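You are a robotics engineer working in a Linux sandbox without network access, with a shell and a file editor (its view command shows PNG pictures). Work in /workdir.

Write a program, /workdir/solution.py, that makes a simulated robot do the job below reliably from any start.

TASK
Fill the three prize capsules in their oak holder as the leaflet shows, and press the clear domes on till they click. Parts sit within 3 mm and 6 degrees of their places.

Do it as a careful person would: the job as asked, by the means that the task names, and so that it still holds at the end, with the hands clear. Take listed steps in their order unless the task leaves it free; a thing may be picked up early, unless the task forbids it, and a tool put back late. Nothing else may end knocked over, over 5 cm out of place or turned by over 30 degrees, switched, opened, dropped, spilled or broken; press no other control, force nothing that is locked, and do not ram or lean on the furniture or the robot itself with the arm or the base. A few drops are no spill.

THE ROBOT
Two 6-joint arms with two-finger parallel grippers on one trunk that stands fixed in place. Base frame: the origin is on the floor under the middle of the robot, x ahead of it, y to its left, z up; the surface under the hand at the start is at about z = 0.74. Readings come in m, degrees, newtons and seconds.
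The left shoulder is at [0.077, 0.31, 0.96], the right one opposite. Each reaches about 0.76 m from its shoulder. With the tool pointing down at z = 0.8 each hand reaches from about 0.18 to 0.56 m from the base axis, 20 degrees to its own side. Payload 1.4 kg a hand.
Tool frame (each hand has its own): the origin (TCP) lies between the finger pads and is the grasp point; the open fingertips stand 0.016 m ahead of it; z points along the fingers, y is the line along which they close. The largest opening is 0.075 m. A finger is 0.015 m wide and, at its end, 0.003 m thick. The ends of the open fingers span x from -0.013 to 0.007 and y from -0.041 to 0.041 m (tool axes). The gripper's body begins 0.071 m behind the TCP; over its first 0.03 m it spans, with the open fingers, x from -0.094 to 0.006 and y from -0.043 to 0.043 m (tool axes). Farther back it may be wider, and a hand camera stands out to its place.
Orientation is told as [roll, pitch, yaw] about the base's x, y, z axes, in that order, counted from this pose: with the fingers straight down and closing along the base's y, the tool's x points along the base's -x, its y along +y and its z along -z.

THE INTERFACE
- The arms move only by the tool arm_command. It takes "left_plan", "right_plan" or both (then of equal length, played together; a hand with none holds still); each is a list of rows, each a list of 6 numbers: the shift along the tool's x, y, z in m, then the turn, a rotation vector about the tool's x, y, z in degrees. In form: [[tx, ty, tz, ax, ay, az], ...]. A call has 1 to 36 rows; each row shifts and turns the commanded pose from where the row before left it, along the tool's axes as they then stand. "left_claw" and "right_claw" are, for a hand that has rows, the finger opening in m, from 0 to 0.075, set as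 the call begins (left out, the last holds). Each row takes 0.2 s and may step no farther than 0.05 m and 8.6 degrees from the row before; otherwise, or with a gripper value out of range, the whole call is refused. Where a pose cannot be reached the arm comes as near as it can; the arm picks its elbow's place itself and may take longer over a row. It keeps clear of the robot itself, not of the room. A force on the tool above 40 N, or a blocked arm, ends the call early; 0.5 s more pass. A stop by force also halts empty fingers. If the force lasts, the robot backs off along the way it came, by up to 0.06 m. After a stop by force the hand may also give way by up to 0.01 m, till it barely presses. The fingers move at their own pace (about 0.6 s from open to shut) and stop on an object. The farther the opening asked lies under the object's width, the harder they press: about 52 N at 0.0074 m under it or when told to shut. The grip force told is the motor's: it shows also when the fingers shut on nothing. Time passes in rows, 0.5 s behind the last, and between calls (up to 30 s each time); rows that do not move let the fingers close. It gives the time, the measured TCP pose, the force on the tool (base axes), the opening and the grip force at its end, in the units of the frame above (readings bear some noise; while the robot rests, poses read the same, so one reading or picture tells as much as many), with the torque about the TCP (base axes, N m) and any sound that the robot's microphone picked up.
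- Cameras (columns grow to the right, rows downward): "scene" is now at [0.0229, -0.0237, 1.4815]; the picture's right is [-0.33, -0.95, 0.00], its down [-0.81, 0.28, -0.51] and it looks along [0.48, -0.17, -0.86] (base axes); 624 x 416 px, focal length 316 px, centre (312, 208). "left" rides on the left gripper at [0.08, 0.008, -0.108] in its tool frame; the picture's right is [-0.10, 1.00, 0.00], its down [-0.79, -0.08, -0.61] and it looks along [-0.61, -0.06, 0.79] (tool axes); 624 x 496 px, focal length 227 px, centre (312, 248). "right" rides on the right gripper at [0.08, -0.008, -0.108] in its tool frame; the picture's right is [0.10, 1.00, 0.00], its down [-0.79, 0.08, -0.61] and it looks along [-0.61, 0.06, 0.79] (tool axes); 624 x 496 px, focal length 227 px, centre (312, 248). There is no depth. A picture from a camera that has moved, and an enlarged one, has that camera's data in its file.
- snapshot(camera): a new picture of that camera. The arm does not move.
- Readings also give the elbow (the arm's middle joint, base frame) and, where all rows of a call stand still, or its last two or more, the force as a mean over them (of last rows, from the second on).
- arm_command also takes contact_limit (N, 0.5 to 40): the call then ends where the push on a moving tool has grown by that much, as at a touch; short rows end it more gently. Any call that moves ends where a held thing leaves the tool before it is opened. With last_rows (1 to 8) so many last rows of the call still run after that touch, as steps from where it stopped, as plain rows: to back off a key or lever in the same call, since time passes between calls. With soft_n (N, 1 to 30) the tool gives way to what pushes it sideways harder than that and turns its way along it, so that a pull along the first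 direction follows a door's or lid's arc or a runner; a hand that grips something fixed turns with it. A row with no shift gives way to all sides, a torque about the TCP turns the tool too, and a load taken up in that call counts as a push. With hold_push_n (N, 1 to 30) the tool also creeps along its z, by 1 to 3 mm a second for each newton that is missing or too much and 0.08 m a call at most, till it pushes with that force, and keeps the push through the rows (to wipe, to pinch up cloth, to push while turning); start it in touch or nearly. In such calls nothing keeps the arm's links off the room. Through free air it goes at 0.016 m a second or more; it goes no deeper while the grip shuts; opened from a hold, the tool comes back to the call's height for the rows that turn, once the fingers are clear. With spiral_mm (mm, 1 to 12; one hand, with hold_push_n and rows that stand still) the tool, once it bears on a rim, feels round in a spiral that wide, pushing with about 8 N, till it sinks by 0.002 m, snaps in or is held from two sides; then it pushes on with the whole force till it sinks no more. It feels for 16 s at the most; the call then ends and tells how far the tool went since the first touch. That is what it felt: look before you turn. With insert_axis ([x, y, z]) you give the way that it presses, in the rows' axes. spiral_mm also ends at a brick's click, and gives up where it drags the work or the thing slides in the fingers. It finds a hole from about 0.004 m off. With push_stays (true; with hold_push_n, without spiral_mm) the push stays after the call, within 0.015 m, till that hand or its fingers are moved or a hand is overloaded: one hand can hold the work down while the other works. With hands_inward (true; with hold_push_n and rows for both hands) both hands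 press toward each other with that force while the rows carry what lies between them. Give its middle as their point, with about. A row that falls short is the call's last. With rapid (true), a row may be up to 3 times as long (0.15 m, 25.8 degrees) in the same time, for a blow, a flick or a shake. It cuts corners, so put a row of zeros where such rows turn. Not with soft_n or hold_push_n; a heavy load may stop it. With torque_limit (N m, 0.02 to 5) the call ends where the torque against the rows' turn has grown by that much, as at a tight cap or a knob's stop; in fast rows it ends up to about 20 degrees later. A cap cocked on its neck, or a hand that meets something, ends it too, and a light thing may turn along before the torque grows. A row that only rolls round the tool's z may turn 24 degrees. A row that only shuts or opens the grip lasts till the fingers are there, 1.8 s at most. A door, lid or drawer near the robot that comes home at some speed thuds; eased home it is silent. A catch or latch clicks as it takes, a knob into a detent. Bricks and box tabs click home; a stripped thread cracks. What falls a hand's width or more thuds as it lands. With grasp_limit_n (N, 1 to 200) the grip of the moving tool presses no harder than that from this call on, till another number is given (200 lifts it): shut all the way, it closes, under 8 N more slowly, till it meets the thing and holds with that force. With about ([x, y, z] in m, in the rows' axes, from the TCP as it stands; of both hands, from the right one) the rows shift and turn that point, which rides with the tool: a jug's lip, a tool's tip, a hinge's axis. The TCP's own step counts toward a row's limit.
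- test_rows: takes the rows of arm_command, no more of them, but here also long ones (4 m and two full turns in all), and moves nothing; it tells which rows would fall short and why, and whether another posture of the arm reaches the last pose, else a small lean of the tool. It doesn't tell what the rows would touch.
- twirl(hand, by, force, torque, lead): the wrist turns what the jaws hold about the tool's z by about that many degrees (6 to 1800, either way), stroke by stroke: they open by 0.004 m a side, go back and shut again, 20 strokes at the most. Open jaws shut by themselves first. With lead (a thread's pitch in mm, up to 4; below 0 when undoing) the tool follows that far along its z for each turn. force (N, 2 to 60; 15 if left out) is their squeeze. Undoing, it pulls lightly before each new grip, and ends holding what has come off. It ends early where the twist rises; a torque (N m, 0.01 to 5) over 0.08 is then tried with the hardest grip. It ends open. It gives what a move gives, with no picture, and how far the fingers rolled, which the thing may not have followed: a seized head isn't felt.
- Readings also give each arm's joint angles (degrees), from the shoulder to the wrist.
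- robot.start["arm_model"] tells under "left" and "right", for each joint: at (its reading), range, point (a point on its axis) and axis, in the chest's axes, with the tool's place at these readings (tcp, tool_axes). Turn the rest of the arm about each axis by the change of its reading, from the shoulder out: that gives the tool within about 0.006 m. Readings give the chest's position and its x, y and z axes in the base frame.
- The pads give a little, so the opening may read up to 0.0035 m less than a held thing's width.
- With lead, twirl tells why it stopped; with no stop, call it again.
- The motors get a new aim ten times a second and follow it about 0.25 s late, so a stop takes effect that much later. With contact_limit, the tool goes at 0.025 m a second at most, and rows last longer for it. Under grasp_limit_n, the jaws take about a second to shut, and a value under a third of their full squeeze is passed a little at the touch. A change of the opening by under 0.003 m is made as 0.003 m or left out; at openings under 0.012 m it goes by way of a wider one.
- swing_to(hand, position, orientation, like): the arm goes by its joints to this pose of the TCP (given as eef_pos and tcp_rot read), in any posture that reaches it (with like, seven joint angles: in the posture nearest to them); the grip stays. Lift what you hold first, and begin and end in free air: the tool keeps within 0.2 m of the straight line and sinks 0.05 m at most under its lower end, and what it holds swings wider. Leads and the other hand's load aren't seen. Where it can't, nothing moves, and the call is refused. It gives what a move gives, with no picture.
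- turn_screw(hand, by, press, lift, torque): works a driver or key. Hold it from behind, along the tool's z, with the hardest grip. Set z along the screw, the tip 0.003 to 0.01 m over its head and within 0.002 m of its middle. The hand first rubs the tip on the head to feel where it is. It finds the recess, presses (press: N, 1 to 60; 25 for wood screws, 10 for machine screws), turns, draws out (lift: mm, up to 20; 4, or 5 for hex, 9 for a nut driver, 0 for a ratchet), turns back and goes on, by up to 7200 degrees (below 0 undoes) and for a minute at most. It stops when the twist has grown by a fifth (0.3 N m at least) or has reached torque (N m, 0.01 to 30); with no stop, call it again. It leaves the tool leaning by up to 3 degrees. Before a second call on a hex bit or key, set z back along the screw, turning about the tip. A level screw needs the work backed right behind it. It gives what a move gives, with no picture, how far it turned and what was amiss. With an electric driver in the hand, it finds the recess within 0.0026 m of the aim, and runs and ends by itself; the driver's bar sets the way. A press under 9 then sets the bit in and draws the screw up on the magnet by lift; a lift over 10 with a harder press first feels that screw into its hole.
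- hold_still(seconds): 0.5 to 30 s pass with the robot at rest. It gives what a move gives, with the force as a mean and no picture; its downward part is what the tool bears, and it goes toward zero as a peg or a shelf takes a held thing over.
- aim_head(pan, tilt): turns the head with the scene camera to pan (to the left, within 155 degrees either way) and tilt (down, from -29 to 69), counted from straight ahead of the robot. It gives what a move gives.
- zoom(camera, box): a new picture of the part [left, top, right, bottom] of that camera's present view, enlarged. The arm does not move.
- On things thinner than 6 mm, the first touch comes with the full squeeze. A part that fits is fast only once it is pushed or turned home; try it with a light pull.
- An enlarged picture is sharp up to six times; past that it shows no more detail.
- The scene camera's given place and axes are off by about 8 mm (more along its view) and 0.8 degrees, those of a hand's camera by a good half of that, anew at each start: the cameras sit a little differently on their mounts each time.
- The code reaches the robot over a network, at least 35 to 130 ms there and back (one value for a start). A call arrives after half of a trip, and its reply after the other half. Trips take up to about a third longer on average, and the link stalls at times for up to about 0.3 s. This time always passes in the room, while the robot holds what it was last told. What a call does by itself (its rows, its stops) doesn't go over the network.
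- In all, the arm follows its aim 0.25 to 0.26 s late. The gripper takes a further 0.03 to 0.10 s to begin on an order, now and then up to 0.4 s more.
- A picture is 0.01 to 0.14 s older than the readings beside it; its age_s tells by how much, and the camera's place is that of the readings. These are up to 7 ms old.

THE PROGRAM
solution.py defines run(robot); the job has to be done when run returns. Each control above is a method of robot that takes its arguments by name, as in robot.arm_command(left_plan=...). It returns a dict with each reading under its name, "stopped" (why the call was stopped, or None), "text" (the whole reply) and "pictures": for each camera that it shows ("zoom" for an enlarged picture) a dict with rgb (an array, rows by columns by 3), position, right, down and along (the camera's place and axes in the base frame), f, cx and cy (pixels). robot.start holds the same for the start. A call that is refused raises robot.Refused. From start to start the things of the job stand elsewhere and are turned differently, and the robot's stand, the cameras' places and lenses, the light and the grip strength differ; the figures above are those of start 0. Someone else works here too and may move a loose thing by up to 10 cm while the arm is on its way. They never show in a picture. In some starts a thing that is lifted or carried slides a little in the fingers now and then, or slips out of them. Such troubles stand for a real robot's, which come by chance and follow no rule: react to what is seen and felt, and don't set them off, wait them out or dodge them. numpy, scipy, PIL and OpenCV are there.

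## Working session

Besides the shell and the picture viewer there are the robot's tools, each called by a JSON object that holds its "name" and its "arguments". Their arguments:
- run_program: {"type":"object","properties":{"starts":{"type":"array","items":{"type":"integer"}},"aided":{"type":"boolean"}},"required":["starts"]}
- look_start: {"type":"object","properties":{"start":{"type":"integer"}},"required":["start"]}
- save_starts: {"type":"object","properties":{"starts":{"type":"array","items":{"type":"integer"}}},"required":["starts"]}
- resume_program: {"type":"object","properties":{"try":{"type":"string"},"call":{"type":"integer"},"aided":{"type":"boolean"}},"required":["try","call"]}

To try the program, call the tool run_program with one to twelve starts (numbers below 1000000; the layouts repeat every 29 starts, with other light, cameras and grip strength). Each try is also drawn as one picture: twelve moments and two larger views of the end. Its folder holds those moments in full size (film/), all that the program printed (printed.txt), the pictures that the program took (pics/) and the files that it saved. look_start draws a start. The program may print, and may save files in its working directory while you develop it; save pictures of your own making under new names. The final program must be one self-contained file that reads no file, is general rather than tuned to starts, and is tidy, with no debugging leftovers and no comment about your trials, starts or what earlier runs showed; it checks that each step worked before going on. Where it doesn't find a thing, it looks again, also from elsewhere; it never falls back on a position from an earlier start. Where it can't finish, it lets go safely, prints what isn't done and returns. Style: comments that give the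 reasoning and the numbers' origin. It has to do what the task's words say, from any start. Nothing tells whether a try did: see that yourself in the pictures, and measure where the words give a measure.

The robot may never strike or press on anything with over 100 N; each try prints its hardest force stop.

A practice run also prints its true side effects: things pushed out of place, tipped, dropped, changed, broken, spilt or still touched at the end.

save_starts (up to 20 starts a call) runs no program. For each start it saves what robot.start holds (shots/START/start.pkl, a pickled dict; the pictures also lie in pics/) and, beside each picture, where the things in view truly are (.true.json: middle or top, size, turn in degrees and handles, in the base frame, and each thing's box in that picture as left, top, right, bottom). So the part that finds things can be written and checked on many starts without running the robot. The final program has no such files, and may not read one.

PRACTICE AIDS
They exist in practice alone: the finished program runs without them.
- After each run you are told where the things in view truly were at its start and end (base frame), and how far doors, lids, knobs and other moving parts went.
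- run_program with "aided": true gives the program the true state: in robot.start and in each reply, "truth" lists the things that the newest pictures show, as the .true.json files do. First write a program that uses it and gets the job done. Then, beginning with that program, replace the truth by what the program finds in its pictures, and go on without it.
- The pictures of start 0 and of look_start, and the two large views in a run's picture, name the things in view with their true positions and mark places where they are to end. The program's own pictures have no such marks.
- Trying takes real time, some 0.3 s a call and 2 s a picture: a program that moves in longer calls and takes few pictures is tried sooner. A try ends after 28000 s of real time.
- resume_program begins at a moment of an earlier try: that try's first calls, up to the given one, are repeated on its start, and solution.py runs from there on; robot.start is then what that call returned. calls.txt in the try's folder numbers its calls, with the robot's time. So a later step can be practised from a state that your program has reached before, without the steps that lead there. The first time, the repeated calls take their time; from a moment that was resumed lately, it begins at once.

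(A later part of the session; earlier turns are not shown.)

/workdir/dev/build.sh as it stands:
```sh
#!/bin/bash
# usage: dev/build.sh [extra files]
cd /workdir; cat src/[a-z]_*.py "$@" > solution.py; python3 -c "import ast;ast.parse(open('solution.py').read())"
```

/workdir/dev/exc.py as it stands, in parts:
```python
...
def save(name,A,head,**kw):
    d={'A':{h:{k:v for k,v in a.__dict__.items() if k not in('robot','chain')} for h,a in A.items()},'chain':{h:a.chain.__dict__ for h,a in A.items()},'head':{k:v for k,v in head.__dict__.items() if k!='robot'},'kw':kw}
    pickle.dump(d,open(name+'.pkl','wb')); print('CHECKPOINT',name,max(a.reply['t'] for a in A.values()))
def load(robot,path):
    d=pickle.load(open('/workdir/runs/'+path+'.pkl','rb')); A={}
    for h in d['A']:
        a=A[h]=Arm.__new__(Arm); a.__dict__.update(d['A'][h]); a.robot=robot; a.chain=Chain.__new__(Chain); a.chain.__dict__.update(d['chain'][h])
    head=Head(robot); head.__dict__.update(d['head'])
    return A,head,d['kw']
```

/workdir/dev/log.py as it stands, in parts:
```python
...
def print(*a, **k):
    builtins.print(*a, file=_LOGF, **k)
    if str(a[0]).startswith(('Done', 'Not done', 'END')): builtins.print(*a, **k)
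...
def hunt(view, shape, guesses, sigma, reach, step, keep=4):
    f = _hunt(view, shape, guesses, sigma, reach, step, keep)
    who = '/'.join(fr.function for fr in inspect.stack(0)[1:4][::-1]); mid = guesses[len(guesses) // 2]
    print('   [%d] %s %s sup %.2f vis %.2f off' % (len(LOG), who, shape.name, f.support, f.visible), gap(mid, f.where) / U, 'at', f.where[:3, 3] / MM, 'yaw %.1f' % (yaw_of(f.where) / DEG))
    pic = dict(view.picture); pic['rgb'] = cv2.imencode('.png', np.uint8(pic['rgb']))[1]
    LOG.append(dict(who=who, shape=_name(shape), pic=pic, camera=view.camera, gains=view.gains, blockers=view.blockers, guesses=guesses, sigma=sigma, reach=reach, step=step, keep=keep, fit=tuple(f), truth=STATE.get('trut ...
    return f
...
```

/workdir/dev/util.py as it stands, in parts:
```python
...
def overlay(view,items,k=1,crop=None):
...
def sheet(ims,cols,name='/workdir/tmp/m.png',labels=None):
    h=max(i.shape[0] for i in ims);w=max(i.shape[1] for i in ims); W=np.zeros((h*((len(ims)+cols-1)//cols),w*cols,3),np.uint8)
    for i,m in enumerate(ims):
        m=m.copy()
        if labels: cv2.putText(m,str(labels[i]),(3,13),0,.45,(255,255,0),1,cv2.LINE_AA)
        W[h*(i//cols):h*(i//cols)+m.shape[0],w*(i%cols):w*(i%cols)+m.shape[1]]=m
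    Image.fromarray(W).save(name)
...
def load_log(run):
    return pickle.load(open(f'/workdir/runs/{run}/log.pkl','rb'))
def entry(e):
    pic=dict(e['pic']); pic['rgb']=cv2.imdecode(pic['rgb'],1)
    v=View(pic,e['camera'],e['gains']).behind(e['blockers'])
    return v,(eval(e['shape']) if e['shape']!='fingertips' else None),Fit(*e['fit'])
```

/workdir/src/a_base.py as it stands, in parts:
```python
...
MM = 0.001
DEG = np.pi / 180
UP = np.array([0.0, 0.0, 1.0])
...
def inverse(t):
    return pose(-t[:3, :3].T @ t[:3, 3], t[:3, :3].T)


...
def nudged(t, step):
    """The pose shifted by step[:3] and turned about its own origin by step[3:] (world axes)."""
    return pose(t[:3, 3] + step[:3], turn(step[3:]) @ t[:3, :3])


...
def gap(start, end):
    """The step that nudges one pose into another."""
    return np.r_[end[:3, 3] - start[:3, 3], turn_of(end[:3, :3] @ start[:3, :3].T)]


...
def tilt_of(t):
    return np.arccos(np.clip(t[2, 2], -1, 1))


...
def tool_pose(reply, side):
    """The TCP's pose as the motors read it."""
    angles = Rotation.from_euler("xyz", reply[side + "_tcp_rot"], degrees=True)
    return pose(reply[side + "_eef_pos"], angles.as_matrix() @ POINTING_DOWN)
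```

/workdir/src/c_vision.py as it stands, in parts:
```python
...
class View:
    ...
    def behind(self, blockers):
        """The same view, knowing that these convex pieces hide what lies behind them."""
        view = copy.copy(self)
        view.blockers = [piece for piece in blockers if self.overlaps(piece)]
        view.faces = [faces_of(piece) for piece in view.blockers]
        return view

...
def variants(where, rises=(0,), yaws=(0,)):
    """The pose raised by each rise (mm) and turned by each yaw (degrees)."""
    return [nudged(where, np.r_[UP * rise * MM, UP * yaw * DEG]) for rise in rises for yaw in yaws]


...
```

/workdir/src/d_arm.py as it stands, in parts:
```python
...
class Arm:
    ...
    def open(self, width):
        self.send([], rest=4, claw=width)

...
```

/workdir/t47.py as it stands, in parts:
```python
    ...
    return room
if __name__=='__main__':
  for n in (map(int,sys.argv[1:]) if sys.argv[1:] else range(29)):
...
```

{"name": "resume_program", "arguments": {"try": "030_start8", "call": 211}}

```text
start 8: the program ran to its end; ended at 414 s after 16 calls; force stops 1, the hardest at 40 N; side effects: dispenser tube tipped; dispenser tube was pushed out of place; picture: runs/032_start8/film.png
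truly, at the start (base frame, m): capsule cup middle [0.423, 0.043, 0.754], turned -169.0 degrees; puffy star charm middle [0.446, -0.208, 0.746], turned -53.0 degrees; capsule cup middle [0.367, 0.173, 0.754], turned 110.0 degrees; puffy heart charm middle [0.636, -0.005, 0.746], turned -90.0 degrees; capsule cup middle [0.572, 0.208, 0.754], turned -55.0 degrees; puffy flower charm middle [0.52, 0.141, 0.746], turned -36.0 degrees; capsule dome middle [0.456, -0.268, 0.754], turned 66.0 degrees; capsule dome middle [0.623, -0.394, 0.754], turned 155.0 degrees; capsule dome middle [0.427, -0.089, 0.754], turned 51.0 degrees; gumball bead middle [0.475, 0.395, 0.764], turned -90.0 degrees; gumball bead middle [0.475, 0.445, 0.764], turned -90.0 degrees; bead rest middle [0.475, 0.445, 0.747], turned -90.0 degrees; dispenser lid middle [0.555, 0.42, 0.746], turned -90.0 degrees; gumball bead middle [0.475, 0.495, 0.764], turned -90.0 degrees; puffy butterfly charm middle [0.601, -0.06, 0.746], turned -78.0 degrees; catch cup middle [0.555, 0.495, 0.749], turned -90.0 degrees
truly, at the end (base frame, m): capsule cup middle [0.51, 0.044, 0.765], turned -174.0 degrees; capsule cup middle [0.51, -0.031, 0.765], turned 96.0 degrees; puffy heart charm middle [0.636, -0.005, 0.746], turned -90.0 degrees; capsule cup middle [0.51, -0.105, 0.765], turned -87.0 degrees; puffy flower charm middle [0.52, 0.141, 0.746], turned -36.0 degrees; capsule dome middle [0.456, -0.268, 0.754], turned 66.0 degrees; capsule dome middle [0.623, -0.394, 0.754], turned 155.0 degrees; capsule dome middle [0.427, -0.089, 0.754], turned 51.0 degrees; puffy butterfly charm middle [0.601, -0.06, 0.746], turned -78.0 degrees; capsule leaflet middle [0.809, 0.02, 0.873], turned -99.0 degrees; dispenser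 tube middle [0.68, 0.368, 0.757], turned -145.0 degrees; gumball bead middle [0.475, 0.395, 0.764], turned -90.0 degrees; dispenser lid middle [0.555, 0.42, 0.746], turned -90.0 degrees
39.9] [-15.72, 8.19, 7.03] [0.09, -0.04, 0.03] [27.2, 79.4, 0.0, 31.0, 28.7, 81.8, -9.6] None
[0.6344, -0.0137, 0.7681] [0.4, -41.8, -39.9] [-32.81, 16.65, 15.04] [0.0, 0.01, -0.01] [27.2, 79.0, 0.0, 32.3, 27.5, 81.9, -9.6] stopped in row 3 (left hand): the force on the tool passed its limit at 40 N (the readings are from after the stop); the commanded pose is now the measured one
t: 402.6
left_eef_pos: [0.6344, -0.0137, 0.7681]
left_tcp_rot: [0.4, -41.8, -39.9]
left_force: [3.3, -1.9, 0.6]
left_mean force: [-32.81, 16.65, 15.04]
left_wrist_torque: [0.0, 0.01, -0.01]
left_grip_width: 0.0351
left_finger_force: 0.1
left_joint angles: [27.2, 79.0, 0.0, 32.3, 27.5, 81.9, -9.6]
left_elbow: [0.308, 0.1719, 1.01]
right_eef_pos: [0.232, -0.499, 1.0076]
right_tcp_rot: [2.6, 5.0, 2.1]
right_force: [-0.1, 0.0, -0.4]
right_mean force: [0.35, -0.49, 0.28]
right_wrist_torque: [0.03, 0.02, 0.02]
right_grip_width: 0.0248
right_finger_force: 0.0
right_joint angles: [-41.5, 9.6, 0.0, 89.0, 86.8, 91.6, -43.5]
right_elbow: [0.1081, -0.3419, 1.2201]
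left joints allow a turn about the tool's z of: [110.0, -130.0]
chest position: [-0.0002, 0.0001, 0.96]
chest axes: [[1.0, 0.0, 0.0], [0.0, 1.0, 0.0], [0.0, 0.0, 1.0]]
head pan, tilt: [0.0, 58.1]
stops so far: 1, the hardest at 40 N
stopped in row 3 (left hand): the force on the tool passed its limit at 40 N (the readings are from after the stop); the commanded pose is now the measured one
[0.6381, -0.0151, 0.7915] [0.7, -43.1, -40.2] [2.65, -1.46, 0.22] [0.03, 0.01, -0.01] [27.2, 77.1, 0.0, 31.6, 28.9, 81.9, -9.6] None
[0.638, -0.0151, 0.7982] [0.8, -43.3, -40.3] [1.52, -0.8, -0.38] [0.03, 0.02, -0.01] [27.2, 76.1, 0.0, 32.1, 29.1, 81.9, -9.6] None
[0.6387, -0.0155, 0.8128] [0.9, -43.6, -40.3] [-1.26, 0.98, 0.1] [-0.01, 0.01, -0.03] [27.2, 75.0, 0.0, 31.2, 30.8, 81.9, -9.6] None
[0.6365, -0.0141, 0.8207] [0.8, -43.3, -40.2] [-0.54, 0.09, -0.35] [0.0, 0.03, 0.01] [27.2, 74.0, 0.0, 31.1, 32.2, 81.9, -9.6] None
[0.6361, -0.0137, 0.8287] [0.8, -43.3, -40.2] [0.1, 0.28, -0.01] [0.01, -0.01, 0.02] [27.1, 73.5, 0.0, 30.3, 33.5, 81.9, -9.6] None
[0.6354, -0.0133, 0.8379] [0.8, -43.2, -40.2] [1.93, -1.11, -0.21] [0.0, 0.01, 0.0] [27.2, 73.2, 0.0, 28.9, 35.3, 81.9, -9.6] None
[0.6349, -0.0135, 0.8522] [0.9, -43.6, -40.3] [-2.5, 1.18, -0.48] [0.01, -0.05, -0.02] [27.2, 72.0, 0.0, 28.2, 36.9, 81.9, -9.6] None
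[0.6219, -0.0068, 0.8402] [-0.3, -39.8, -39.6] [-8.09, 4.05, -1.69] [0.01, 0.04, -0.02] [27.2, 71.6, 0.0, 29.7, 39.6, 81.9, -9.6] None
```

```bash
cd /workdir && head -12 runs/032_start8/printed.txt | cut -c1-250; cat > t51.py <<'EOF'
exec(open('dev/util.py').read())
j=json.load(open('runs/031_start8/pics/256_left.json')); print(j)
pic=dict(j, rgb=np.array(Image.open('runs/031_start8/pics/256_left.png').convert('RGB')))
Image.fromarray(cv2.resize(pic['rgb'][120:330,0:420],None,fx=3,fy=3,interpolation=cv2.INTER_CUBIC)).save('tmp/m.png')
EOF
python3 t51.py
```

```text
every row is in reach
[0.633, -0.0141, 0.7746] [0.0, -40.9, -39.7] [-0.72, 0.65, 0.29] [0.0, 0.01, -0.02] [27.3, 80.2, 0.0, 28.0, 31.6, 81.9, -9.5] None
[0.6357, -0.0156, 0.776] [0.3, -41.7, -40.0] [-0.55, 0.15, 0.01] [0.0, -0.03, 0.04] [27.3, 80.2, 0.0, 28.0, 30.7, 81.8, -9.5] None
[0.6347, -0.0144, 0.771] [0.2, -41.5, -39.9] [-6.58, 3.58, 1.91] [0.03, -0.03, 0.03] [27.2, 80.0, 0.0, 29.4, 29.7, 81.8, -9.6] None
[0.6343, -0.014, 0.7703] [0.2, -41.5, -39.9] [-11.64, 5.85, 4.09] [0.06, -0.04, 0.02] [27.2, 79.6, 0.0, 30.4, 29.1, 81.8, -9.6] None
[0.6337, -0.014, 0.7695] [0.2, -41.5, -39.9] [-15.72, 8.19, 7.03] [0.09, -0.04, 0.03] [27.2, 79.4, 0.0, 31.0, 28.7, 81.8, -9.6] None
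[0.6344, -0.0137, 0.7681] [0.4, -41.8, -39.9] [-32.81, 16.65, 15.04] [0.0, 0.01, -0.01] [27.2, 79.0, 0.0, 32.3, 27.5, 81.9, -9.6] stopped in row 3 (left hand): the force on the tool passed its limit at 40 N (the readings are from after the stop); the
t: 402.6
left_eef_pos: [0.6344, -0.0137, 0.7681]
left_tcp_rot: [0.4, -41.8, -39.9]
left_force: [3.3, -1.9, 0.6]
left_mean force: [-32.81, 16.65, 15.04]
{'position': [0.5366, 0.0756, 0.7993], 'right': [0.6943, 0.7169, 0.0632], 'down': [0.098, -0.1812, 0.9785], 'along': [0.713, -0.6732, -0.1961], 'f': 227.3, 'cx': 312.0, 'cy': 248.0, 'age_s': 0.028}
```

View /workdir/tmp/m.png

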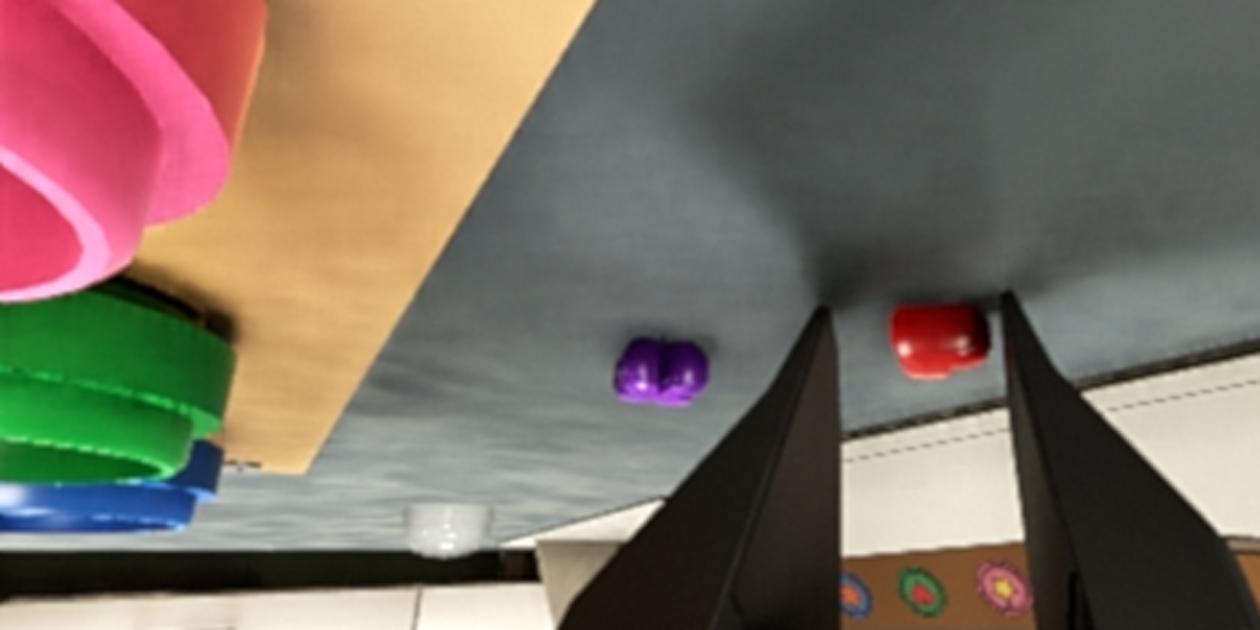

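```bash
cd /workdir && sed -n '/^carry heart/,$p' runs/030_start8/log.txt | grep -E "settle|!!|close ->" | cut -c1-200 | head -24
cat > dev/ex11.py <<'EOF'

def run(robot):
    r = robot.start
    def show(r): print(r['left_eef_pos'], r['left_tcp_rot'], r['left_force'], r['left_wrist_torque'], r['left_joint angles'], r.get('stopped'))
    show(r)
    T = tool_pose(r, 'left')
    step = T[:3, :3].T @ np.array([-0.014, 0.008, 0.016])
    print(robot.test_rows(left_plan=[[*map(float, step), 0, 0, 0]] * 8)['text'])
    r = robot.arm_command(left_plan=[[*map(float, step), 0, 0, 0]] * 8); show(r)
    r = robot.hold_still(seconds=1); show(r)
    print(T[:3, 3] + 8 * np.array([-0.014, 0.008, 0.016]))
EOF
dev/build.sh dev/ex11.py
```

```text
   !! call 212 arm_command stopped in row 5 (left hand): the force on the tool passed its limit at 40 N (the readings are from after the stop); the commanded pose is now the measured one ['stopped in 
   !! call 213 arm_command stopped in row 8 (left hand): the arm was blocked; the commanded pose is now the measured one ['stopped in row 8 (left hand): the arm was blocked; the commanded pose is now 
   !! call 225 arm_command stopped in row 3 (left hand): the force on the tool passed its limit at 40 N (the readings are from after the stop); the commanded pose is now the measured one ['stopped in 
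   !! call 226 arm_command stopped in row 8 (left hand): the arm was blocked; the commanded pose is now the measured one ['stopped in row 8 (left hand): the arm was blocked; the commanded pose is now 
   !! call 238 arm_command stopped in row 4 (left hand): the arm was blocked (hand on something outside); the commanded pose is now the measured one ['stopped in row 4 (left hand): the arm was blocked
   !! call 239 arm_command stopped in row 8 (left hand): the arm was blocked; the commanded pose is now the measured one ['stopped in row 8 (left hand): the arm was blocked; the commanded pose is now 
   !! call 252 arm_command stopped in row 3 (left hand): the force on the tool passed its limit at 40 N (the readings are from after the stop); the commanded pose is now the measured one ['stopped in 
   !! call 253 arm_command stopped in row 8 (left hand): the arm was blocked; the commanded pose is now the measured one ['stopped in row 8 (left hand): the arm was blocked; the commanded pose is now 
   settle -> True n 0 miss [ 0.1  0.8  0.2  0.3  0.2 -0.2] F [-1.8, 1.7, 0.1]
   settle -> True n 0 miss [ 0.1  0.1  0.3  0.  -0.1  0. ] F [-1.4, 0.9, -0.4]
   close -> width 20.6
   !! call 269 arm_command stopped in row 1 (left hand): the arm was blocked; the commanded pose is now the measured one ['stopped in row 1 (left hand): the arm was blocked; the commanded pose is now 
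   settle -> True n 0 miss [ 1.2 -2.2  0.6  0.3  0.1  0.2] F [0.3, 0.8, 0.5]
   settle -> True n 0 miss [ 1.3 -0.5  0.7 -0.4 -0.1 -0. ] F [-0.3, 0.1, -0.2]
```

{"name": "resume_program", "arguments": {"try": "030_start8", "call": 212}}

```text
start 8: the program ran to its end; ended at 400 s after 3 calls; force stops 1, the hardest at 40 N; side effects: dispenser tube tipped; dispenser tube was pushed out of place; picture: runs/033_start8/film.png
truly, at the start (base frame, m): capsule cup middle [0.423, 0.043, 0.754], turned -169.0 degrees; puffy star charm middle [0.446, -0.208, 0.746], turned -53.0 degrees; capsule cup middle [0.367, 0.173, 0.754], turned 110.0 degrees; puffy heart charm middle [0.636, -0.005, 0.746], turned -90.0 degrees; capsule cup middle [0.572, 0.208, 0.754], turned -55.0 degrees; puffy flower charm middle [0.52, 0.141, 0.746], turned -36.0 degrees; capsule dome middle [0.456, -0.268, 0.754], turned 66.0 degrees; capsule dome middle [0.623, -0.394, 0.754], turned 155.0 degrees; capsule dome middle [0.427, -0.089, 0.754], turned 51.0 degrees; gumball bead middle [0.475, 0.395, 0.764], turned -90.0 degrees; gumball bead middle [0.475, 0.445, 0.764], turned -90.0 degrees; bead rest middle [0.475, 0.445, 0.747], turned -90.0 degrees; dispenser lid middle [0.555, 0.42, 0.746], turned -90.0 degrees; gumball bead middle [0.475, 0.495, 0.764], turned -90.0 degrees; puffy butterfly charm middle [0.601, -0.06, 0.746], turned -78.0 degrees; catch cup middle [0.555, 0.495, 0.749], turned -90.0 degrees
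truly, at the end (base frame, m): capsule cup middle [0.51, 0.044, 0.765], turned -174.0 degrees; capsule cup middle [0.51, -0.031, 0.765], turned 96.0 degrees; puffy heart charm middle [0.636, -0.005, 0.746], turned -90.0 degrees; capsule cup middle [0.51, -0.105, 0.765], turned -87.0 degrees; puffy flower charm middle [0.52, 0.141, 0.746], turned -36.0 degrees; capsule dome middle [0.456, -0.268, 0.754], turned 66.0 degrees; capsule dome middle [0.623, -0.394, 0.754], turned 155.0 degrees; capsule dome middle [0.427, -0.089, 0.754], turned 51.0 degrees; puffy butterfly charm middle [0.601, -0.06, 0.746], turned -78.0 degrees; capsule leaflet middle [0.809, 0.02, 0.873], turned -99.0 degrees; dispenser tube middle [0.68, 0.368, 0.757], turned -145.0 degrees; dispenser lid middle [0.555, 0.42, 0.746], turned -90.0 degrees; bead rest middle [0.475, 0.445, 0.747], turned -90.0 degrees
[0.6293, -0.0122, 0.7793] [0.3, -40.6, -40.5] [0.4, 0.0, 1.4] [0.03, 0.03, 0.02] [27.3, 77.6, 0.0, 32.1, 30.5, 81.7, -10.1] stopped in row 5 (left hand): the force on the tool passed its limit at 40 N (the readings are from after the stop); the commanded pose is now the measured one
every row is in reach
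[0.5177, 0.0498, 0.9191] [0.5, -41.3, -40.5] [0.6, 0.4, 0.8] [-0.02, 0.05, 0.01] [26.8, 30.3, 0.0, 86.9, 22.3, 81.5, -10.4] stopped in row 8 (left hand): the arm was blocked; the commanded pose is now the measured one
[0.5167, 0.0501, 0.9175] [0.4, -41.0, -40.5] [1.0, -0.1, -0.7] [-0.01, 0.01, 0.03] [26.8, 30.3, 0.0, 87.2, 22.2, 81.5, -10.4] None
[0.5173 0.0518 0.9073]
```

```bash
cd /workdir && sed -n '/^carry heart/,/^turn_cup/p' runs/030_start17/log.txt | cut -c1-170; for r in runs/029_* runs/030_* runs/026_*; do echo $r; grep -E "in_hand (star|heart|flower)" $r/log.txt | grep line_up | sed -E 's/.*in_hand //; s/ at .*//; s/ +/ /g' | tr '\n' ';'; echo; done
```

```text
carry heart at [643.6 117.5 740. ] put_charm left cost 3.5 lean 32 goal [525.7  26.7] yaw -10  (call 210, t 378, cpu 72)
   [56] reach_for/hover/sight heart sup 0.93 vis 1.00 off [ 2.5 -2.1 -0.1  0.2 -0.   0.7] at [646.1 115.4 739.9] yaw -105.7
   settle -> True n 0 miss [ 1.2  0.3  1.2  0.  -0.1  0.2] F [0.4, -0.8, -0.1]
   settle -> True n 0 miss [ 1.3  0.4 -0.5 -0.  -0.3  0.3] F [-1.6, 0.1, -0.9]
   close -> width 20.5
   [57] bring/held/in_hand heart sup 0.86 vis 0.79 off [-4.3 -0.1  2.  -0.1  4.4  0.1] at [-4.3 -0.1  2. ] yaw -40.0
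   [58] carry/put_charm/see_holder holder sup 0.91 vis 0.66 off [-2.8  1.6  1.8 -0.8  1.2 -0.6] at [522.9  28.3 741.8] yaw -0.5
   settle -> True n 0 miss [ 0.9  0.4 -0.1  0.  -0.2 -0.4] F [1.4, -0.3, -0.3]
   [59] g/line_up/in_hand heart sup 0.90 vis 0.77 off [-2.   0.4  0.8  0.6  2.2  3.3] at [-2.   0.4  0.8] yaw -36.6
   [60] line_up/see_cup/sight green cup sup 0.94 vis 0.76 off [ 1.3  0.4  0.2  0.  -0.1  0. ] at [527.1  27.1 751.2] yaw 0.2
   line_up -> goal moved [1.3 0.4 0.2]
   settle -> True n 1 miss [-0.2 -0.3  0.7 -0.1  0.  -0. ] F [-1.5, 1.2, 0.3]
   [61] g/in_place/sight green cup sup 0.92 vis 1.00 off [-0.  -0.5  0.3  0.2  0.5 -0. ] at [525.7  26.3 751.3] yaw 0.2
   in_place -> True TRUTH [0.51, 0.019, 0.765] yaw 125 tilt 0 cup TRUTH [0.51, 0.019, 0.765] yaw 125 tilt 0
   filled -> True
   [62] fit_charm/top_view/see_holder holder sup 1.00 vis 0.41 off [-0.5 -1.2 -0.4  0.5  0.  -0. ] at [525.2  25.5 739.6] yaw 0.2
   [63] way_home/see_cup/sight green cup sup 0.97 vis 1.00 off [ 0.6 -0.5 -0.6 -0.1 -0.6  0. ] at [526.4  26.2 750.4] yaw 0.2
   loop [11.  2.]
   [64] charm_in hand: rel cup [1.2 0. ] yaw 46.0 TRUTH [0.512, 0.024, 0.762] yaw 45 tilt 90 cup [0.51, 0.019, 0.765] ya
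turn_cup -46.0  (call 240, t 440, cpu 77)
runs/029_start19
star sup 0.97 vis 0.72 off [-0.6 -0. 0.4 0.1 -0.2 -0. ];heart sup 0.97 vis 0.71 off [-0.7 0. 0.6 -0.5 0.6 0.7];flower sup 0.99 vis 0.70 off [-1.2 0.1 0.8 0.3 0.8 0.2];
runs/029_start2
star sup 0.97 vis 0.69 off [-1.1 0.1 0.7 0.4 0.4 0.4];heart sup 0.94 vis 0.71 off [-1.9 0.1 1.3 0.3 0.5 0.7];flower sup 0.97 vis 0.75 off [-0.8 0. 0.6 -0.1 1. -0.3];
runs/029_start4
star sup 0.94 vis 0.74 off [-0.8 0. 0.6 0.1 -0.1 0.4];heart sup 0.93 vis 0.74 off [-1.5 0.1 1. 0.4 0.2 0.3];flower sup 0.98 vis 0.71 off [-1.1 0.1 0.8 -0. -0. -0.2];
runs/029_start9
star sup 0.86 vis 0.73 off [ 0.6 0.2 -0.2 1.2 -1.7 1.4];heart sup 0.83 vis 0.74 off [-1.8 -0.2 1.2 0.1 -4.4 -1. ];
runs/030_start10
star sup 0.95 vis 0.74 off [-1.6 0. 1. -0.1 0.1 -0.1];heart sup 0.99 vis 0.70 off [-1.7 -0. 0.6 -0.2 -0.5 -0.9];flower sup 0.99 vis 0.71 off [-1.8 0.1 1.2 0.1 -0. -0.2];
runs/030_start17
star sup 0.94 vis 0.68 off [ 0.1 0.1 -0.1 -0.2 -0.1 0.1];heart sup 0.90 vis 0.77 off [-2. 0.4 0.8 0.6 2.2 3.3];
runs/030_start23
star sup 0.94 vis 0.70 off [-0.8 -0. 0.5 -0.1 -0. 0.1];heart sup 0.99 vis 0.71 off [ 0.1 0. -0.1 0.1 -1.2 0. ];
runs/030_start8
star sup 0.93 vis 0.71 off [-0.7 -0.1 0.4 -0.1 -1.2 0.2];
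runs/030_start9
star sup 0.94 vis 0.76 off [-0.7 0. 0.3 -0.2 0.2 -0.4];heart sup 0.86 vis 0.73 off [-1.1 0.6 -0.7 1.1 11.1 3.5];flower sup 0.71 vis 0.75 off [-3.1 -0.8 2.1 0.2 9.4 0.4];
runs/026_start0
star sup 0.93 vis 0.71 off [-0.7 0. 0.5 -0. -0.8 0.1];heart sup 0.96 vis 0.73 off [-2.1 0.2 1.2 -0.2 2. -1. ];flower sup 0.99 vis 0.69 off [-1.6 0.1 0.7 -0.2 0.4 -0.1];
runs/026_start1
star sup 0.91 vis 0.69 off [ 0.3 -0.1 -0.2 -0. -0. -0.1];heart sup 0.94 vis 0.71 off [-1.6 0.1 1. -0. 0.8 0.1];flower sup 0.98 vis 0.68 off [-0.4 0. 0.2 0. -0.1 0.2];
runs/026_start2
star sup 0.97 vis 0.73 off [-1.2 0.1 0.8 0.2 0.4 0.3];heart sup 0.95 vis 0.70 off [-2.1 0.1 1.5 0.3 1. 0.7];flower sup 0.97 vis 0.73 off [-0.8 0. 0.5 0. 0.9 -0.3];
runs/026_start3
star sup 0.88 vis 0.78 off [-0.6 0.1 0.3 0.2 0.6 0.3];heart sup 0.90 vis 0.75 off [-1.8 0.1 1.2 0.3 1.4 0.5];flower sup 0.97 vis 0.69 off [-1. 0.1 0.6 0. 0.4 -0.1];
runs/026_start4
star sup 0.93 vis 0.75 off [ 0.1 0. -0. 0.2 -0.7 0.1];heart sup 0.92 vis 0.75 off [-1. 0.1 0.6 0.1 -0.3 -0.3];flower sup 0.98 vis 0.69 off [-1. 0.1 0.7 0.1 -0.3 -0.2];
runs/026_start5
star sup 0.92 vis 0.70 off [ 0.3 -0.1 -0.1 -0.2 -0.3 0.2];heart sup 0.94 vis 0.73 off [-1.1 0. 0.7 0. 0.6 0. ];flower sup 0.92 vis 0.70 off [-0.3 -0.1 0. -0.4 -0. -0.9];
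```

```bash
cd /workdir && sed -n 1,40p dev/show.py; python3 dev/show.py 030_start17 56 57 59 64
```

```text
# usage: show.py run idx... [-c cols] [-k scale] [-r (raw too)]
exec(open('/workdir/dev/util.py').read())
a=sys.argv[1:]; opt=lambda f,d:(type(d)(a.pop(a.index(f)+1)),a.remove(f))[0] if f in a else d
cols=opt('-c',3);k=opt('-k',0.8);raw=opt('-r',0); crop=opt('-p',0)
ims=[];lab=[];cache={}
for x in a:
    if '_' in x: run=x; L=load_log(run); continue
    e=L[int(x)]; v,sh,f=entry(e); cr=(f.where[:3,3]+UP*sh.height/2,crop) if crop else None
    if raw: ims.append(overlay(v,[],k,cr)); lab.append('')
    ims.append(overlay(v,[(sh,f.where)],k,cr)); lab.append(f"{run[:3]} {x} {e['who'].split('/')[-2:]} {f.support:.2f}")
sheet(ims,cols,labels=lab)
```

View /workdir/tmp/m.png

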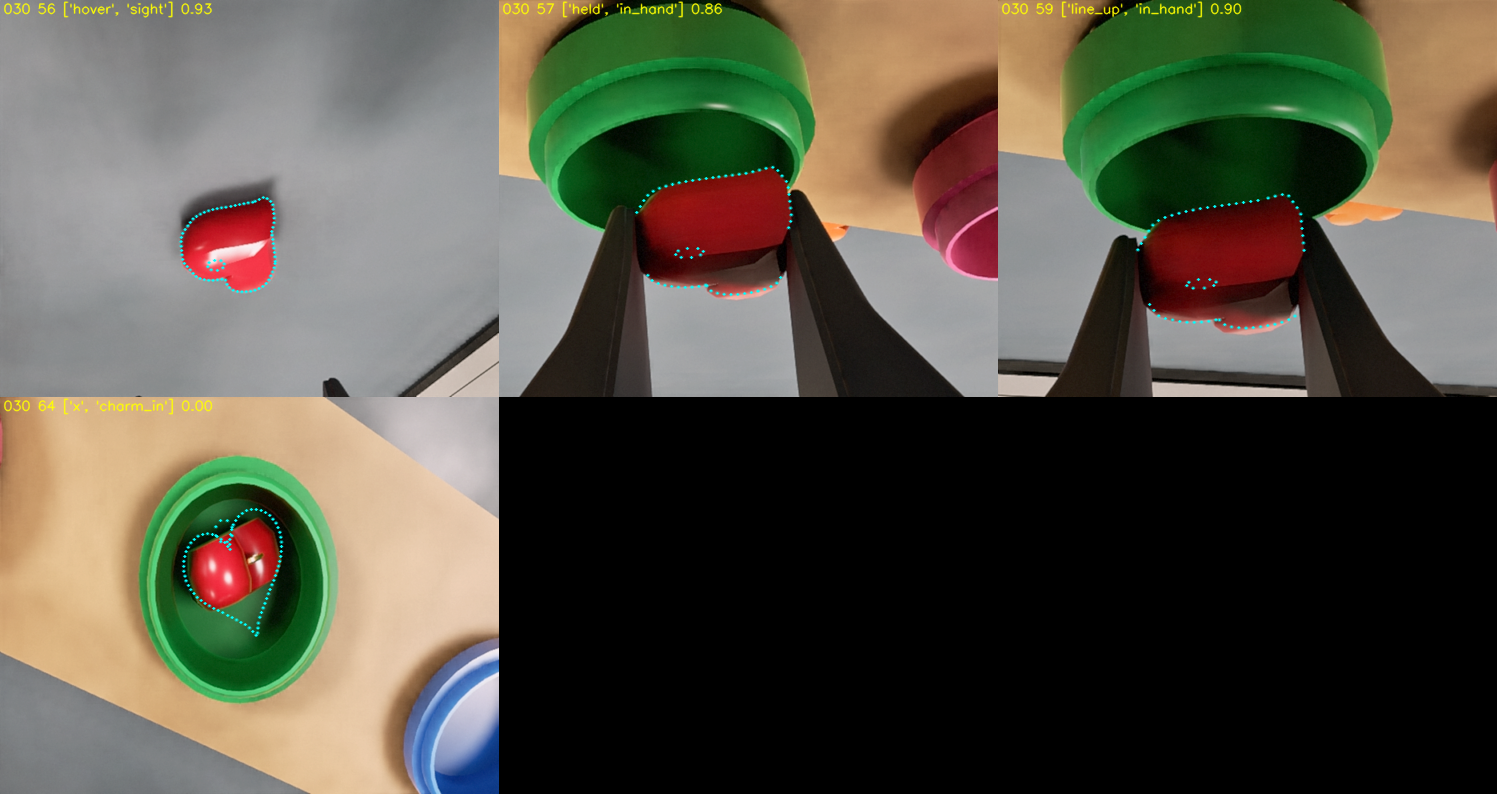

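```bash
cd /workdir && sed -n 60,80p dev/util.py; cat > t52.py <<'EOF'
exec(open('dev/util.py').read())
# in-hand dataset: (held entry, line_up entry, cup entry)
D=[]
for run in sorted(glob.glob('runs/02[69]_*')+glob.glob('runs/030_*')+glob.glob('runs/03[4-9]_*')+glob.glob('runs/0[4-9][0-9]_*')):
    try: L=load_log(run[5:])
    except Exception: continue
    for i,e in enumerate(L):
        if e['who'].endswith('line_up/in_hand') and e['truth']:
            held=[x for x in L[:i] if x['who'].endswith('held/in_hand')][-1]
            D.append((run[5:],i,held,e,L[i+1]))
pickle.dump(D,open('tmp/inhand.pkl','wb')); print(len(D))
EOF
python3 t52.py; cat > t53.py <<'EOF'
exec(open('dev/util.py').read())
D=pickle.load(open('tmp/inhand.pkl','rb'))
def truth_rel(e,c,sh):
    cup=c['fit'][0]; T=e['truth']; nm=sh.name
    part=max([t for t in T if nm in t['name'] and t['centre'][2]>0.775],key=lambda t:t['centre'][2]); 
    cu=min([t for t in T if 'capsule cup' in t['name']],key=lambda t:np.linalg.norm(np.subtract(t['centre'][:2],part['centre'][:2])))
    off=np.zeros(3)
    if nm=='star': a=(part['yaw']+90)*DEG; off=1.15*MM*np.array([np.cos(a),np.sin(a),0])
    return np.array(part['centre'])-off-UP*sh.height/2-(np.array(cu['centre'])-UP*.014), part['tilt']
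def err(e,c,sh,where):
    frame=c['camera']@inverse(e['camera'])
    est=(frame@where)[:3,3]-c['fit'][0][:3,3]; tr,tilt=truth_rel(e,c,sh)
    return frame[:3,:3].T@(est-tr)/MM, tilt, tilt_of(frame@where)/DEG
if __name__=='__main__':
  R={}
  for run,i,h,e,c in D:
    v,sh,f=entry(e); r,t,t2=err(e,c,sh,f.where)
    first=gap(h['guesses'][len(h['guesses'])//2],h['fit'][0])/U
    R.setdefault(sh.name,[]).append(r)
    if sh.name!='dome': print(run,i,sh.name,'err',r.round(1),'tilt',t,'%.1f'%t2,'first',first.round(1),'sup %.2f'%f.support)
  for k,r in R.items(): print(k,len(r),np.mean(r,0),np.std(r,0))
EOF
python3 t53.py
```

```text
    return pickle.load(open(f'/workdir/runs/{run}/log.pkl','rb'))
def entry(e):
    pic=dict(e['pic']); pic['rgb']=cv2.imdecode(pic['rgb'],1)
    v=View(pic,e['camera'],e['gains']).behind(e['blockers'])
    return v,(eval(e['shape']) if e['shape']!='fingertips' else None),Fit(*e['fit'])
70
026_start0 39 star err [ 0.9 -0.4 -0. ] tilt 0 1.0 first [ 1.1 -0.2  0.9 -0.3  0.5 -0.2] sup 0.93
026_start0 54 heart err [-1.2 -0.1  1.5] tilt 0 1.5 first [ 0.7 -0.2  1.5 -0.7 -0.9  0.8] sup 0.96
026_start0 85 flower err [ 1.  -0.9 -0.4] tilt 1 0.6 first [ 2.5 -0.2 -0.1 -0.3 -0.6  0.1] sup 0.99
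026_start1 40 star err [-0.7 -0.2  0.1] tilt 0 0.3 first [-0.2 -0.1  2.1 -0.1 -0.9 -0.2] sup 0.91
026_start1 55 heart err [-0.2 -0.9  0.2] tilt 3 1.2 first [ 1.2 -0.1  1.  -0.3 -1.9 -0.5] sup 0.94
026_start1 70 flower err [ 2.3 -0.5 -1.5] tilt 1 0.1 first [ 1.8 -0.1 -0.1 -0.1 -0.4  0.1] sup 0.98
026_start2 38 star err [-0.7  0.   0.3] tilt 0 0.4 first [ 0.9 -0.3  0.7 -0.4 -0.3  0.1] sup 0.97
026_start2 49 heart err [-1.1 -0.9  0.6] tilt 1 0.9 first [ 4.6 -0.2 -2.9 -0.4 -0.8  0.5] sup 0.95
026_start2 60 flower err [ 1.1 -0.8 -1. ] tilt 1 0.9 first [-0.8 -0.3  0.5 -0.2 -0.9 -0.4] sup 0.97
026_start3 39 star err [-1.  -0.7  0.4] tilt 1 0.6 first [-1.3 -0.1 -1.7 -0.5 -0.2 -0.5] sup 0.88
026_start3 54 heart err [-0.3  0.1 -0.4] tilt 2 1.3 first [ 1.   0.1  0.7 -0.2 -1.8 -1.1] sup 0.90
026_start3 65 flower err [ 1.8 -0.2 -0.7] tilt 1 0.4 first [ 1.6 -0.3  0.5 -0.3 -1.  -0.3] sup 0.97
026_start4 40 star err [ 1.   0.6 -1.4] tilt 2 0.8 first [ 0.5 -0.1 -1.9  0.6  0.9  0.1] sup 0.93
026_start4 67 heart err [-0.8  0.1  0.2] tilt 1 0.6 first [ 0.5 -0.1  1.   0.3  0.3  0.5] sup 0.92
026_start4 82 flower err [ 1.8 -0.4 -0.7] tilt 0 0.5 first [ 3.  -0.2 -0.8 -0.1 -0.   0.1] sup 0.98
026_start5 38 star err [ 2.4 -0.8 -0.9] tilt 0 0.8 first [ 3.7 -0.  -1.1 -0.1 -0.4 -1. ] sup 0.92
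026_start5 53 heart err [ 0.  -0.7 -0.3] tilt 1 0.8 first [ 2.2  0.1  0.1  0.1 -1.2  0.6] sup 0.94
026_start5 64 flower err [ 2.7 -1.3 -0.9] tilt 1 0.1 first [ 2.7  0.2  0.3  0.  -1.8 -0.5] sup 0.92
029_start19 53 star err [-0.5 -0.7 -0.7] tilt 1 0.4 first [ 1.5 -0.2  0.2 -0.2  0.5  0.2] sup 0.97
029_start19 70 heart err [-1.5 -0.3  0.9] tilt 1 0.5 first [-1.3 -0.3  2.  -0.4  1.3 -1.4] sup 0.97
029_start19 91 flower err [ 0.8  0.1 -0.8] tilt 2 1.1 first [ 1.7 -0.2  0.2 -0.2 -1.3  0.3] sup 0.99
029_start2 44 star err [-0.1 -0.1 -0.5] tilt 0 0.5 first [ 1.8 -0.2  0.9 -0.2 -0.1  0.2] sup 0.97
029_start2 61 heart err [-0.3 -0.5  0.4] tilt 0 0.3 first [ 4.4 -0.1 -2.5 -0.4 -0.4  1.6] sup 0.94
029_start2 78 flower err [ 1.4 -1.4 -0.5] tilt 1 1.0 first [-1.  -0.3  0.3 -0.1 -1.   0.1] sup 0.97
029_start4 44 star err [ 0.5 -0.3 -0.4] tilt 1 0.2 first [ 0.4 -0.1  0.6 -0.4  0.  -1. ] sup 0.94
029_start4 61 heart err [ 0.5 -0.2  0.2] tilt 1 0.6 first [ 1.5 -0.1  0.6 -0.  -0.5  0.6] sup 0.93
029_start4 78 flower err [ 1.8 -0.6 -0.5] tilt 0 0.1 first [ 1.6 -0.2 -0.2 -0.  -0.1  0.4] sup 0.98
029_start9 45 star err [-0.6  0.   0.6] tilt 2 2.5 first [-0.2  0.1  2.6 -0.4  1.2 -0.8] sup 0.86
029_start9 58 heart err [ 1.4  0.9 -1.1] tilt 12 4.4 first [ 0.   0.4 -0.8 -0.2 12.4  1.9] sup 0.83
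030_start10 42 star err [0.3 0.4 0.2] tilt 1 0.2 first [ 1.8 -0.1 -0.9  0.1  0.2 -0.1] sup 0.95
030_start10 59 heart err [-0.1 -0.2  0.4] tilt 1 0.7 first [ 2.4 -0.2  0.7  0.7 -0.9  0.6] sup 0.99
030_start10 76 flower err [ 1.2 -0.3 -1. ] tilt 0 0.3 first [ 2.4 -0.2 -1.3  0.2 -0.3  0.3] sup 0.99
030_start17 42 star err [ 1.8  0.9 -0.9] tilt 1 0.5 first [ 3.2  0.3 -0.2  0.2 -1.1  0.4] sup 0.94
030_start17 59 heart err [-5.   0.1  1.7] tilt 4 2.5 first [-4.3 -0.1  2.  -0.1  4.4  0.1] sup 0.90
030_start23 52 star err [ 0.4  0.2 -0.8] tilt 0 0.2 first [ 1.5 -0.1  0.9 -0.  -0.2 -1.4] sup 0.94
030_start23 65 heart err [-1.5  0.6  0.5] tilt 1 1.2 first [-0.7 -0.2  2.2  0.3  0.7  0.7] sup 0.99
030_start8 42 star err [ 0.5  0.5 -0.3] tilt 1 1.0 first [ 2.2  0.2 -0.8 -0.3  1.3 -0.1] sup 0.93
030_start9 49 star err [-0.1  0.9  0.2] tilt 2 0.3 first [ 0.   0.  -0.2 -0.3 -1.   1.2] sup 0.94
030_start9 74 heart err [-1.6  0.8 -1.1] tilt 1 11.4 first [ 0.6  0.1  1.3 -0.1  1.1 -1.1] sup 0.86
030_start9 95 flower err [-1.8 -0.5  0.7] tilt 1 9.1 first [ 2.9  0.1 -0.2 -0.  -1.6 -1.1] sup 0.71
star 15 [ 0.27  0.01 -0.28] [0.94 0.54 0.56]
heart 14 [-0.82 -0.09  0.27] [1.42 0.56 0.79]
flower 11 [ 1.29 -0.63 -0.67] [1.12 0.43 0.52]
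dome 30 [-0.52 -0.17  0.17] [0.53 0.31 0.32]
```

```bash
cd /workdir && cat > t54.py <<'EOF'
exec(open('t53.py').read().split("if __name__")[0])
def variant(name,h,e,sh):
    v,_,f=entry(e); v.camera=h['camera']; v=v.behind([] if 'free' in name else h['blockers'])
    mid=h['guesses'][len(h['guesses'])//2]
    p=float(name.split('p')[-1])
    sigma=np.r_[np.array([3,1,3])*MM,np.array([1,p,4])*DEG]
    best=None
    for pitch in (0,-10,10):
        g=[nudged(x,[0,0,0,0,pitch*DEG,0]) for x in variants(mid,(-6,-3,0,3,6),(-8,0,8))]
        f=hunt(v,sh,g,sigma,6*MM,1*MM)
        if best is None or f.support>best.support+.06: best=f
        if best.support>.9: break
    return v,best
for name in sys.argv[1:]:
  R={};ims=[];lab=[]
  for run,i,h,e,c in D:
    sh=eval(e['shape'])
    if sh.name=='dome': continue
    v,f=variant(name,h,e,sh); r,t,t2=err(dict(e,camera=h['camera']),c,sh,f.where)
    R.setdefault(sh.name,[]).append(np.r_[r,t2-t,f.support])
    if abs(r[0])>2 or abs(t2-t)>3 or f.support<.85: print(run,i,sh.name,r.round(1),t,'%.1f %.2f'%(t2,f.support)); ims.append(overlay(v,[(sh,f.where)],1.2,(f.where[:3,3]+UP*.006,380))); lab.append(run+' %d'%i)
  print(name)
  for k,r in R.items(): print('  ',k,len(r),np.mean(r,0),np.std(r,0))
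  if ims: sheet(ims[:12],4,labels=lab)
EOF
python3 t54.py block_p2 free_p6 free_p2
```

```text
026_start5 38 star [ 2.5 -0.8 -0.9] 0 0.7 0.90
030_start9 95 flower [ 4.2  0.6 -1.7] 1 2.8 0.72
block_p2
   star 15 [ 0.28  0.01 -0.29 -0.12  0.94] [0.79 0.52 0.5  0.82 0.03]
   heart 14 [-0.46 -0.13  0.29 -0.05  0.94] [0.75 0.5  0.45 0.7  0.04]
   flower 11 [ 1.51 -0.53 -0.71  0.16  0.95] [0.96 0.57 0.47 0.67 0.08]
026_start0 39 star [ 1.  -0.4 -0.1] 0 1.1 0.80
026_start1 40 star [-1.1  0.2  0.2] 0 1.8 0.77
026_start1 55 heart [-0.6 -1.1  0.4] 3 1.8 0.81
026_start1 70 flower [ 2.1 -0.5 -1.3] 1 0.4 0.84
026_start2 38 star [-0.5 -0.1  0.1] 0 0.2 0.84
026_start3 39 star [-0.9 -0.7  0.3] 1 0.4 0.80
026_start3 65 flower [ 2.1 -0.2 -0.9] 1 0.3 0.95
026_start4 82 flower [ 2.  -0.4 -0.9] 0 0.7 0.95
026_start5 38 star [ 1.5 -0.9 -0.6] 0 1.2 0.77
026_start5 64 flower [ 3.4 -1.1 -1.1] 1 0.5 0.85
029_start19 53 star [-0.6 -0.7 -0.7] 1 0.4 0.84
029_start2 44 star [-0.3 -0.1 -0.4] 0 0.7 0.83
029_start4 44 star [ 0.6 -0.3 -0.4] 1 0.1 0.83
029_start9 45 star [-0.5 -0.1  0.5] 2 2.2 0.82
029_start9 58 heart [ 5.9  0.6 -5. ] 12 9.0 0.84
030_start10 42 star [0.2 0.3 0.3] 1 0.5 0.85
030_start17 42 star [ 2.5  0.9 -1. ] 1 1.7 0.85
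030_start17 59 heart [-3.7  0.1  1.6] 4 1.5 0.85
030_start23 52 star [ 0.4  0.2 -0.8] 0 0.2 0.78
030_start8 42 star [ 0.4  0.5 -0.2] 1 0.9 0.81
030_start9 49 star [0.2 0.9 0.1] 2 0.1 0.84
030_start9 95 flower [ 2.8  0.5 -1.6] 1 3.4 0.84
free_p6
   star 15 [ 0.27  0.02 -0.29  0.08  0.82] [0.93 0.54 0.55 0.91 0.03]
   heart 14 [-0.22 -0.18 -0.04 -0.47  0.88] [1.94 0.48 1.44 1.11 0.04]
   flower 11 [ 2.   -0.53 -1.01 -0.09  0.91] [0.61 0.54 0.32 0.96 0.04]
026_start0 39 star [ 1.  -0.4 -0.1] 0 1.1 0.79
026_start1 40 star [-1.1  0.2  0.2] 0 1.7 0.77
026_start1 55 heart [-1.  -1.   0.7] 3 2.1 0.83
026_start1 70 flower [ 2.3 -0.6 -1.4] 1 0.2 0.84
026_start2 38 star [-0.5 -0.1  0.1] 0 0.2 0.85
026_start3 39 star [-0.9 -0.7  0.3] 1 0.4 0.80
026_start3 65 flower [ 2.1 -0.2 -0.9] 1 0.3 0.95
026_start5 38 star [ 2.4 -0.9 -0.8] 0 0.7 0.77
026_start5 64 flower [ 0.7 -1.3 -0.1] 1 1.2 0.80
029_start19 53 star [-0.6 -0.7 -0.7] 1 0.3 0.85
029_start2 44 star [-0.3 -0.1 -0.4] 0 0.7 0.84
029_start4 44 star [ 0.8 -0.4 -0.6] 1 0.5 0.84
029_start9 45 star [-0.5 -0.1  0.5] 2 2.1 0.82
029_start9 58 heart [ 1.3  0.5 -0.5] 12 12.5 0.84
030_start10 42 star [0.2 0.3 0.3] 1 0.5 0.83
030_start17 42 star [ 1.6  0.8 -0.8] 1 0.4 0.80
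030_start23 52 star [ 0.4  0.2 -0.8] 0 0.3 0.78
030_start8 42 star [ 0.4  0.5 -0.2] 1 0.9 0.81
030_start9 95 flower [ 3.5  0.6 -1.8] 1 4.3 0.84
free_p2
   star 15 [ 0.29  0.01 -0.3  -0.01  0.82] [0.95 0.55 0.54 0.84 0.04]
   heart 14 [-0.37 -0.21  0.23  0.14  0.88] [0.74 0.46 0.47 0.63 0.03]
   flower 11 [ 1.86 -0.55 -0.97  0.    0.9 ] [0.65 0.57 0.46 1.18 0.05]
```

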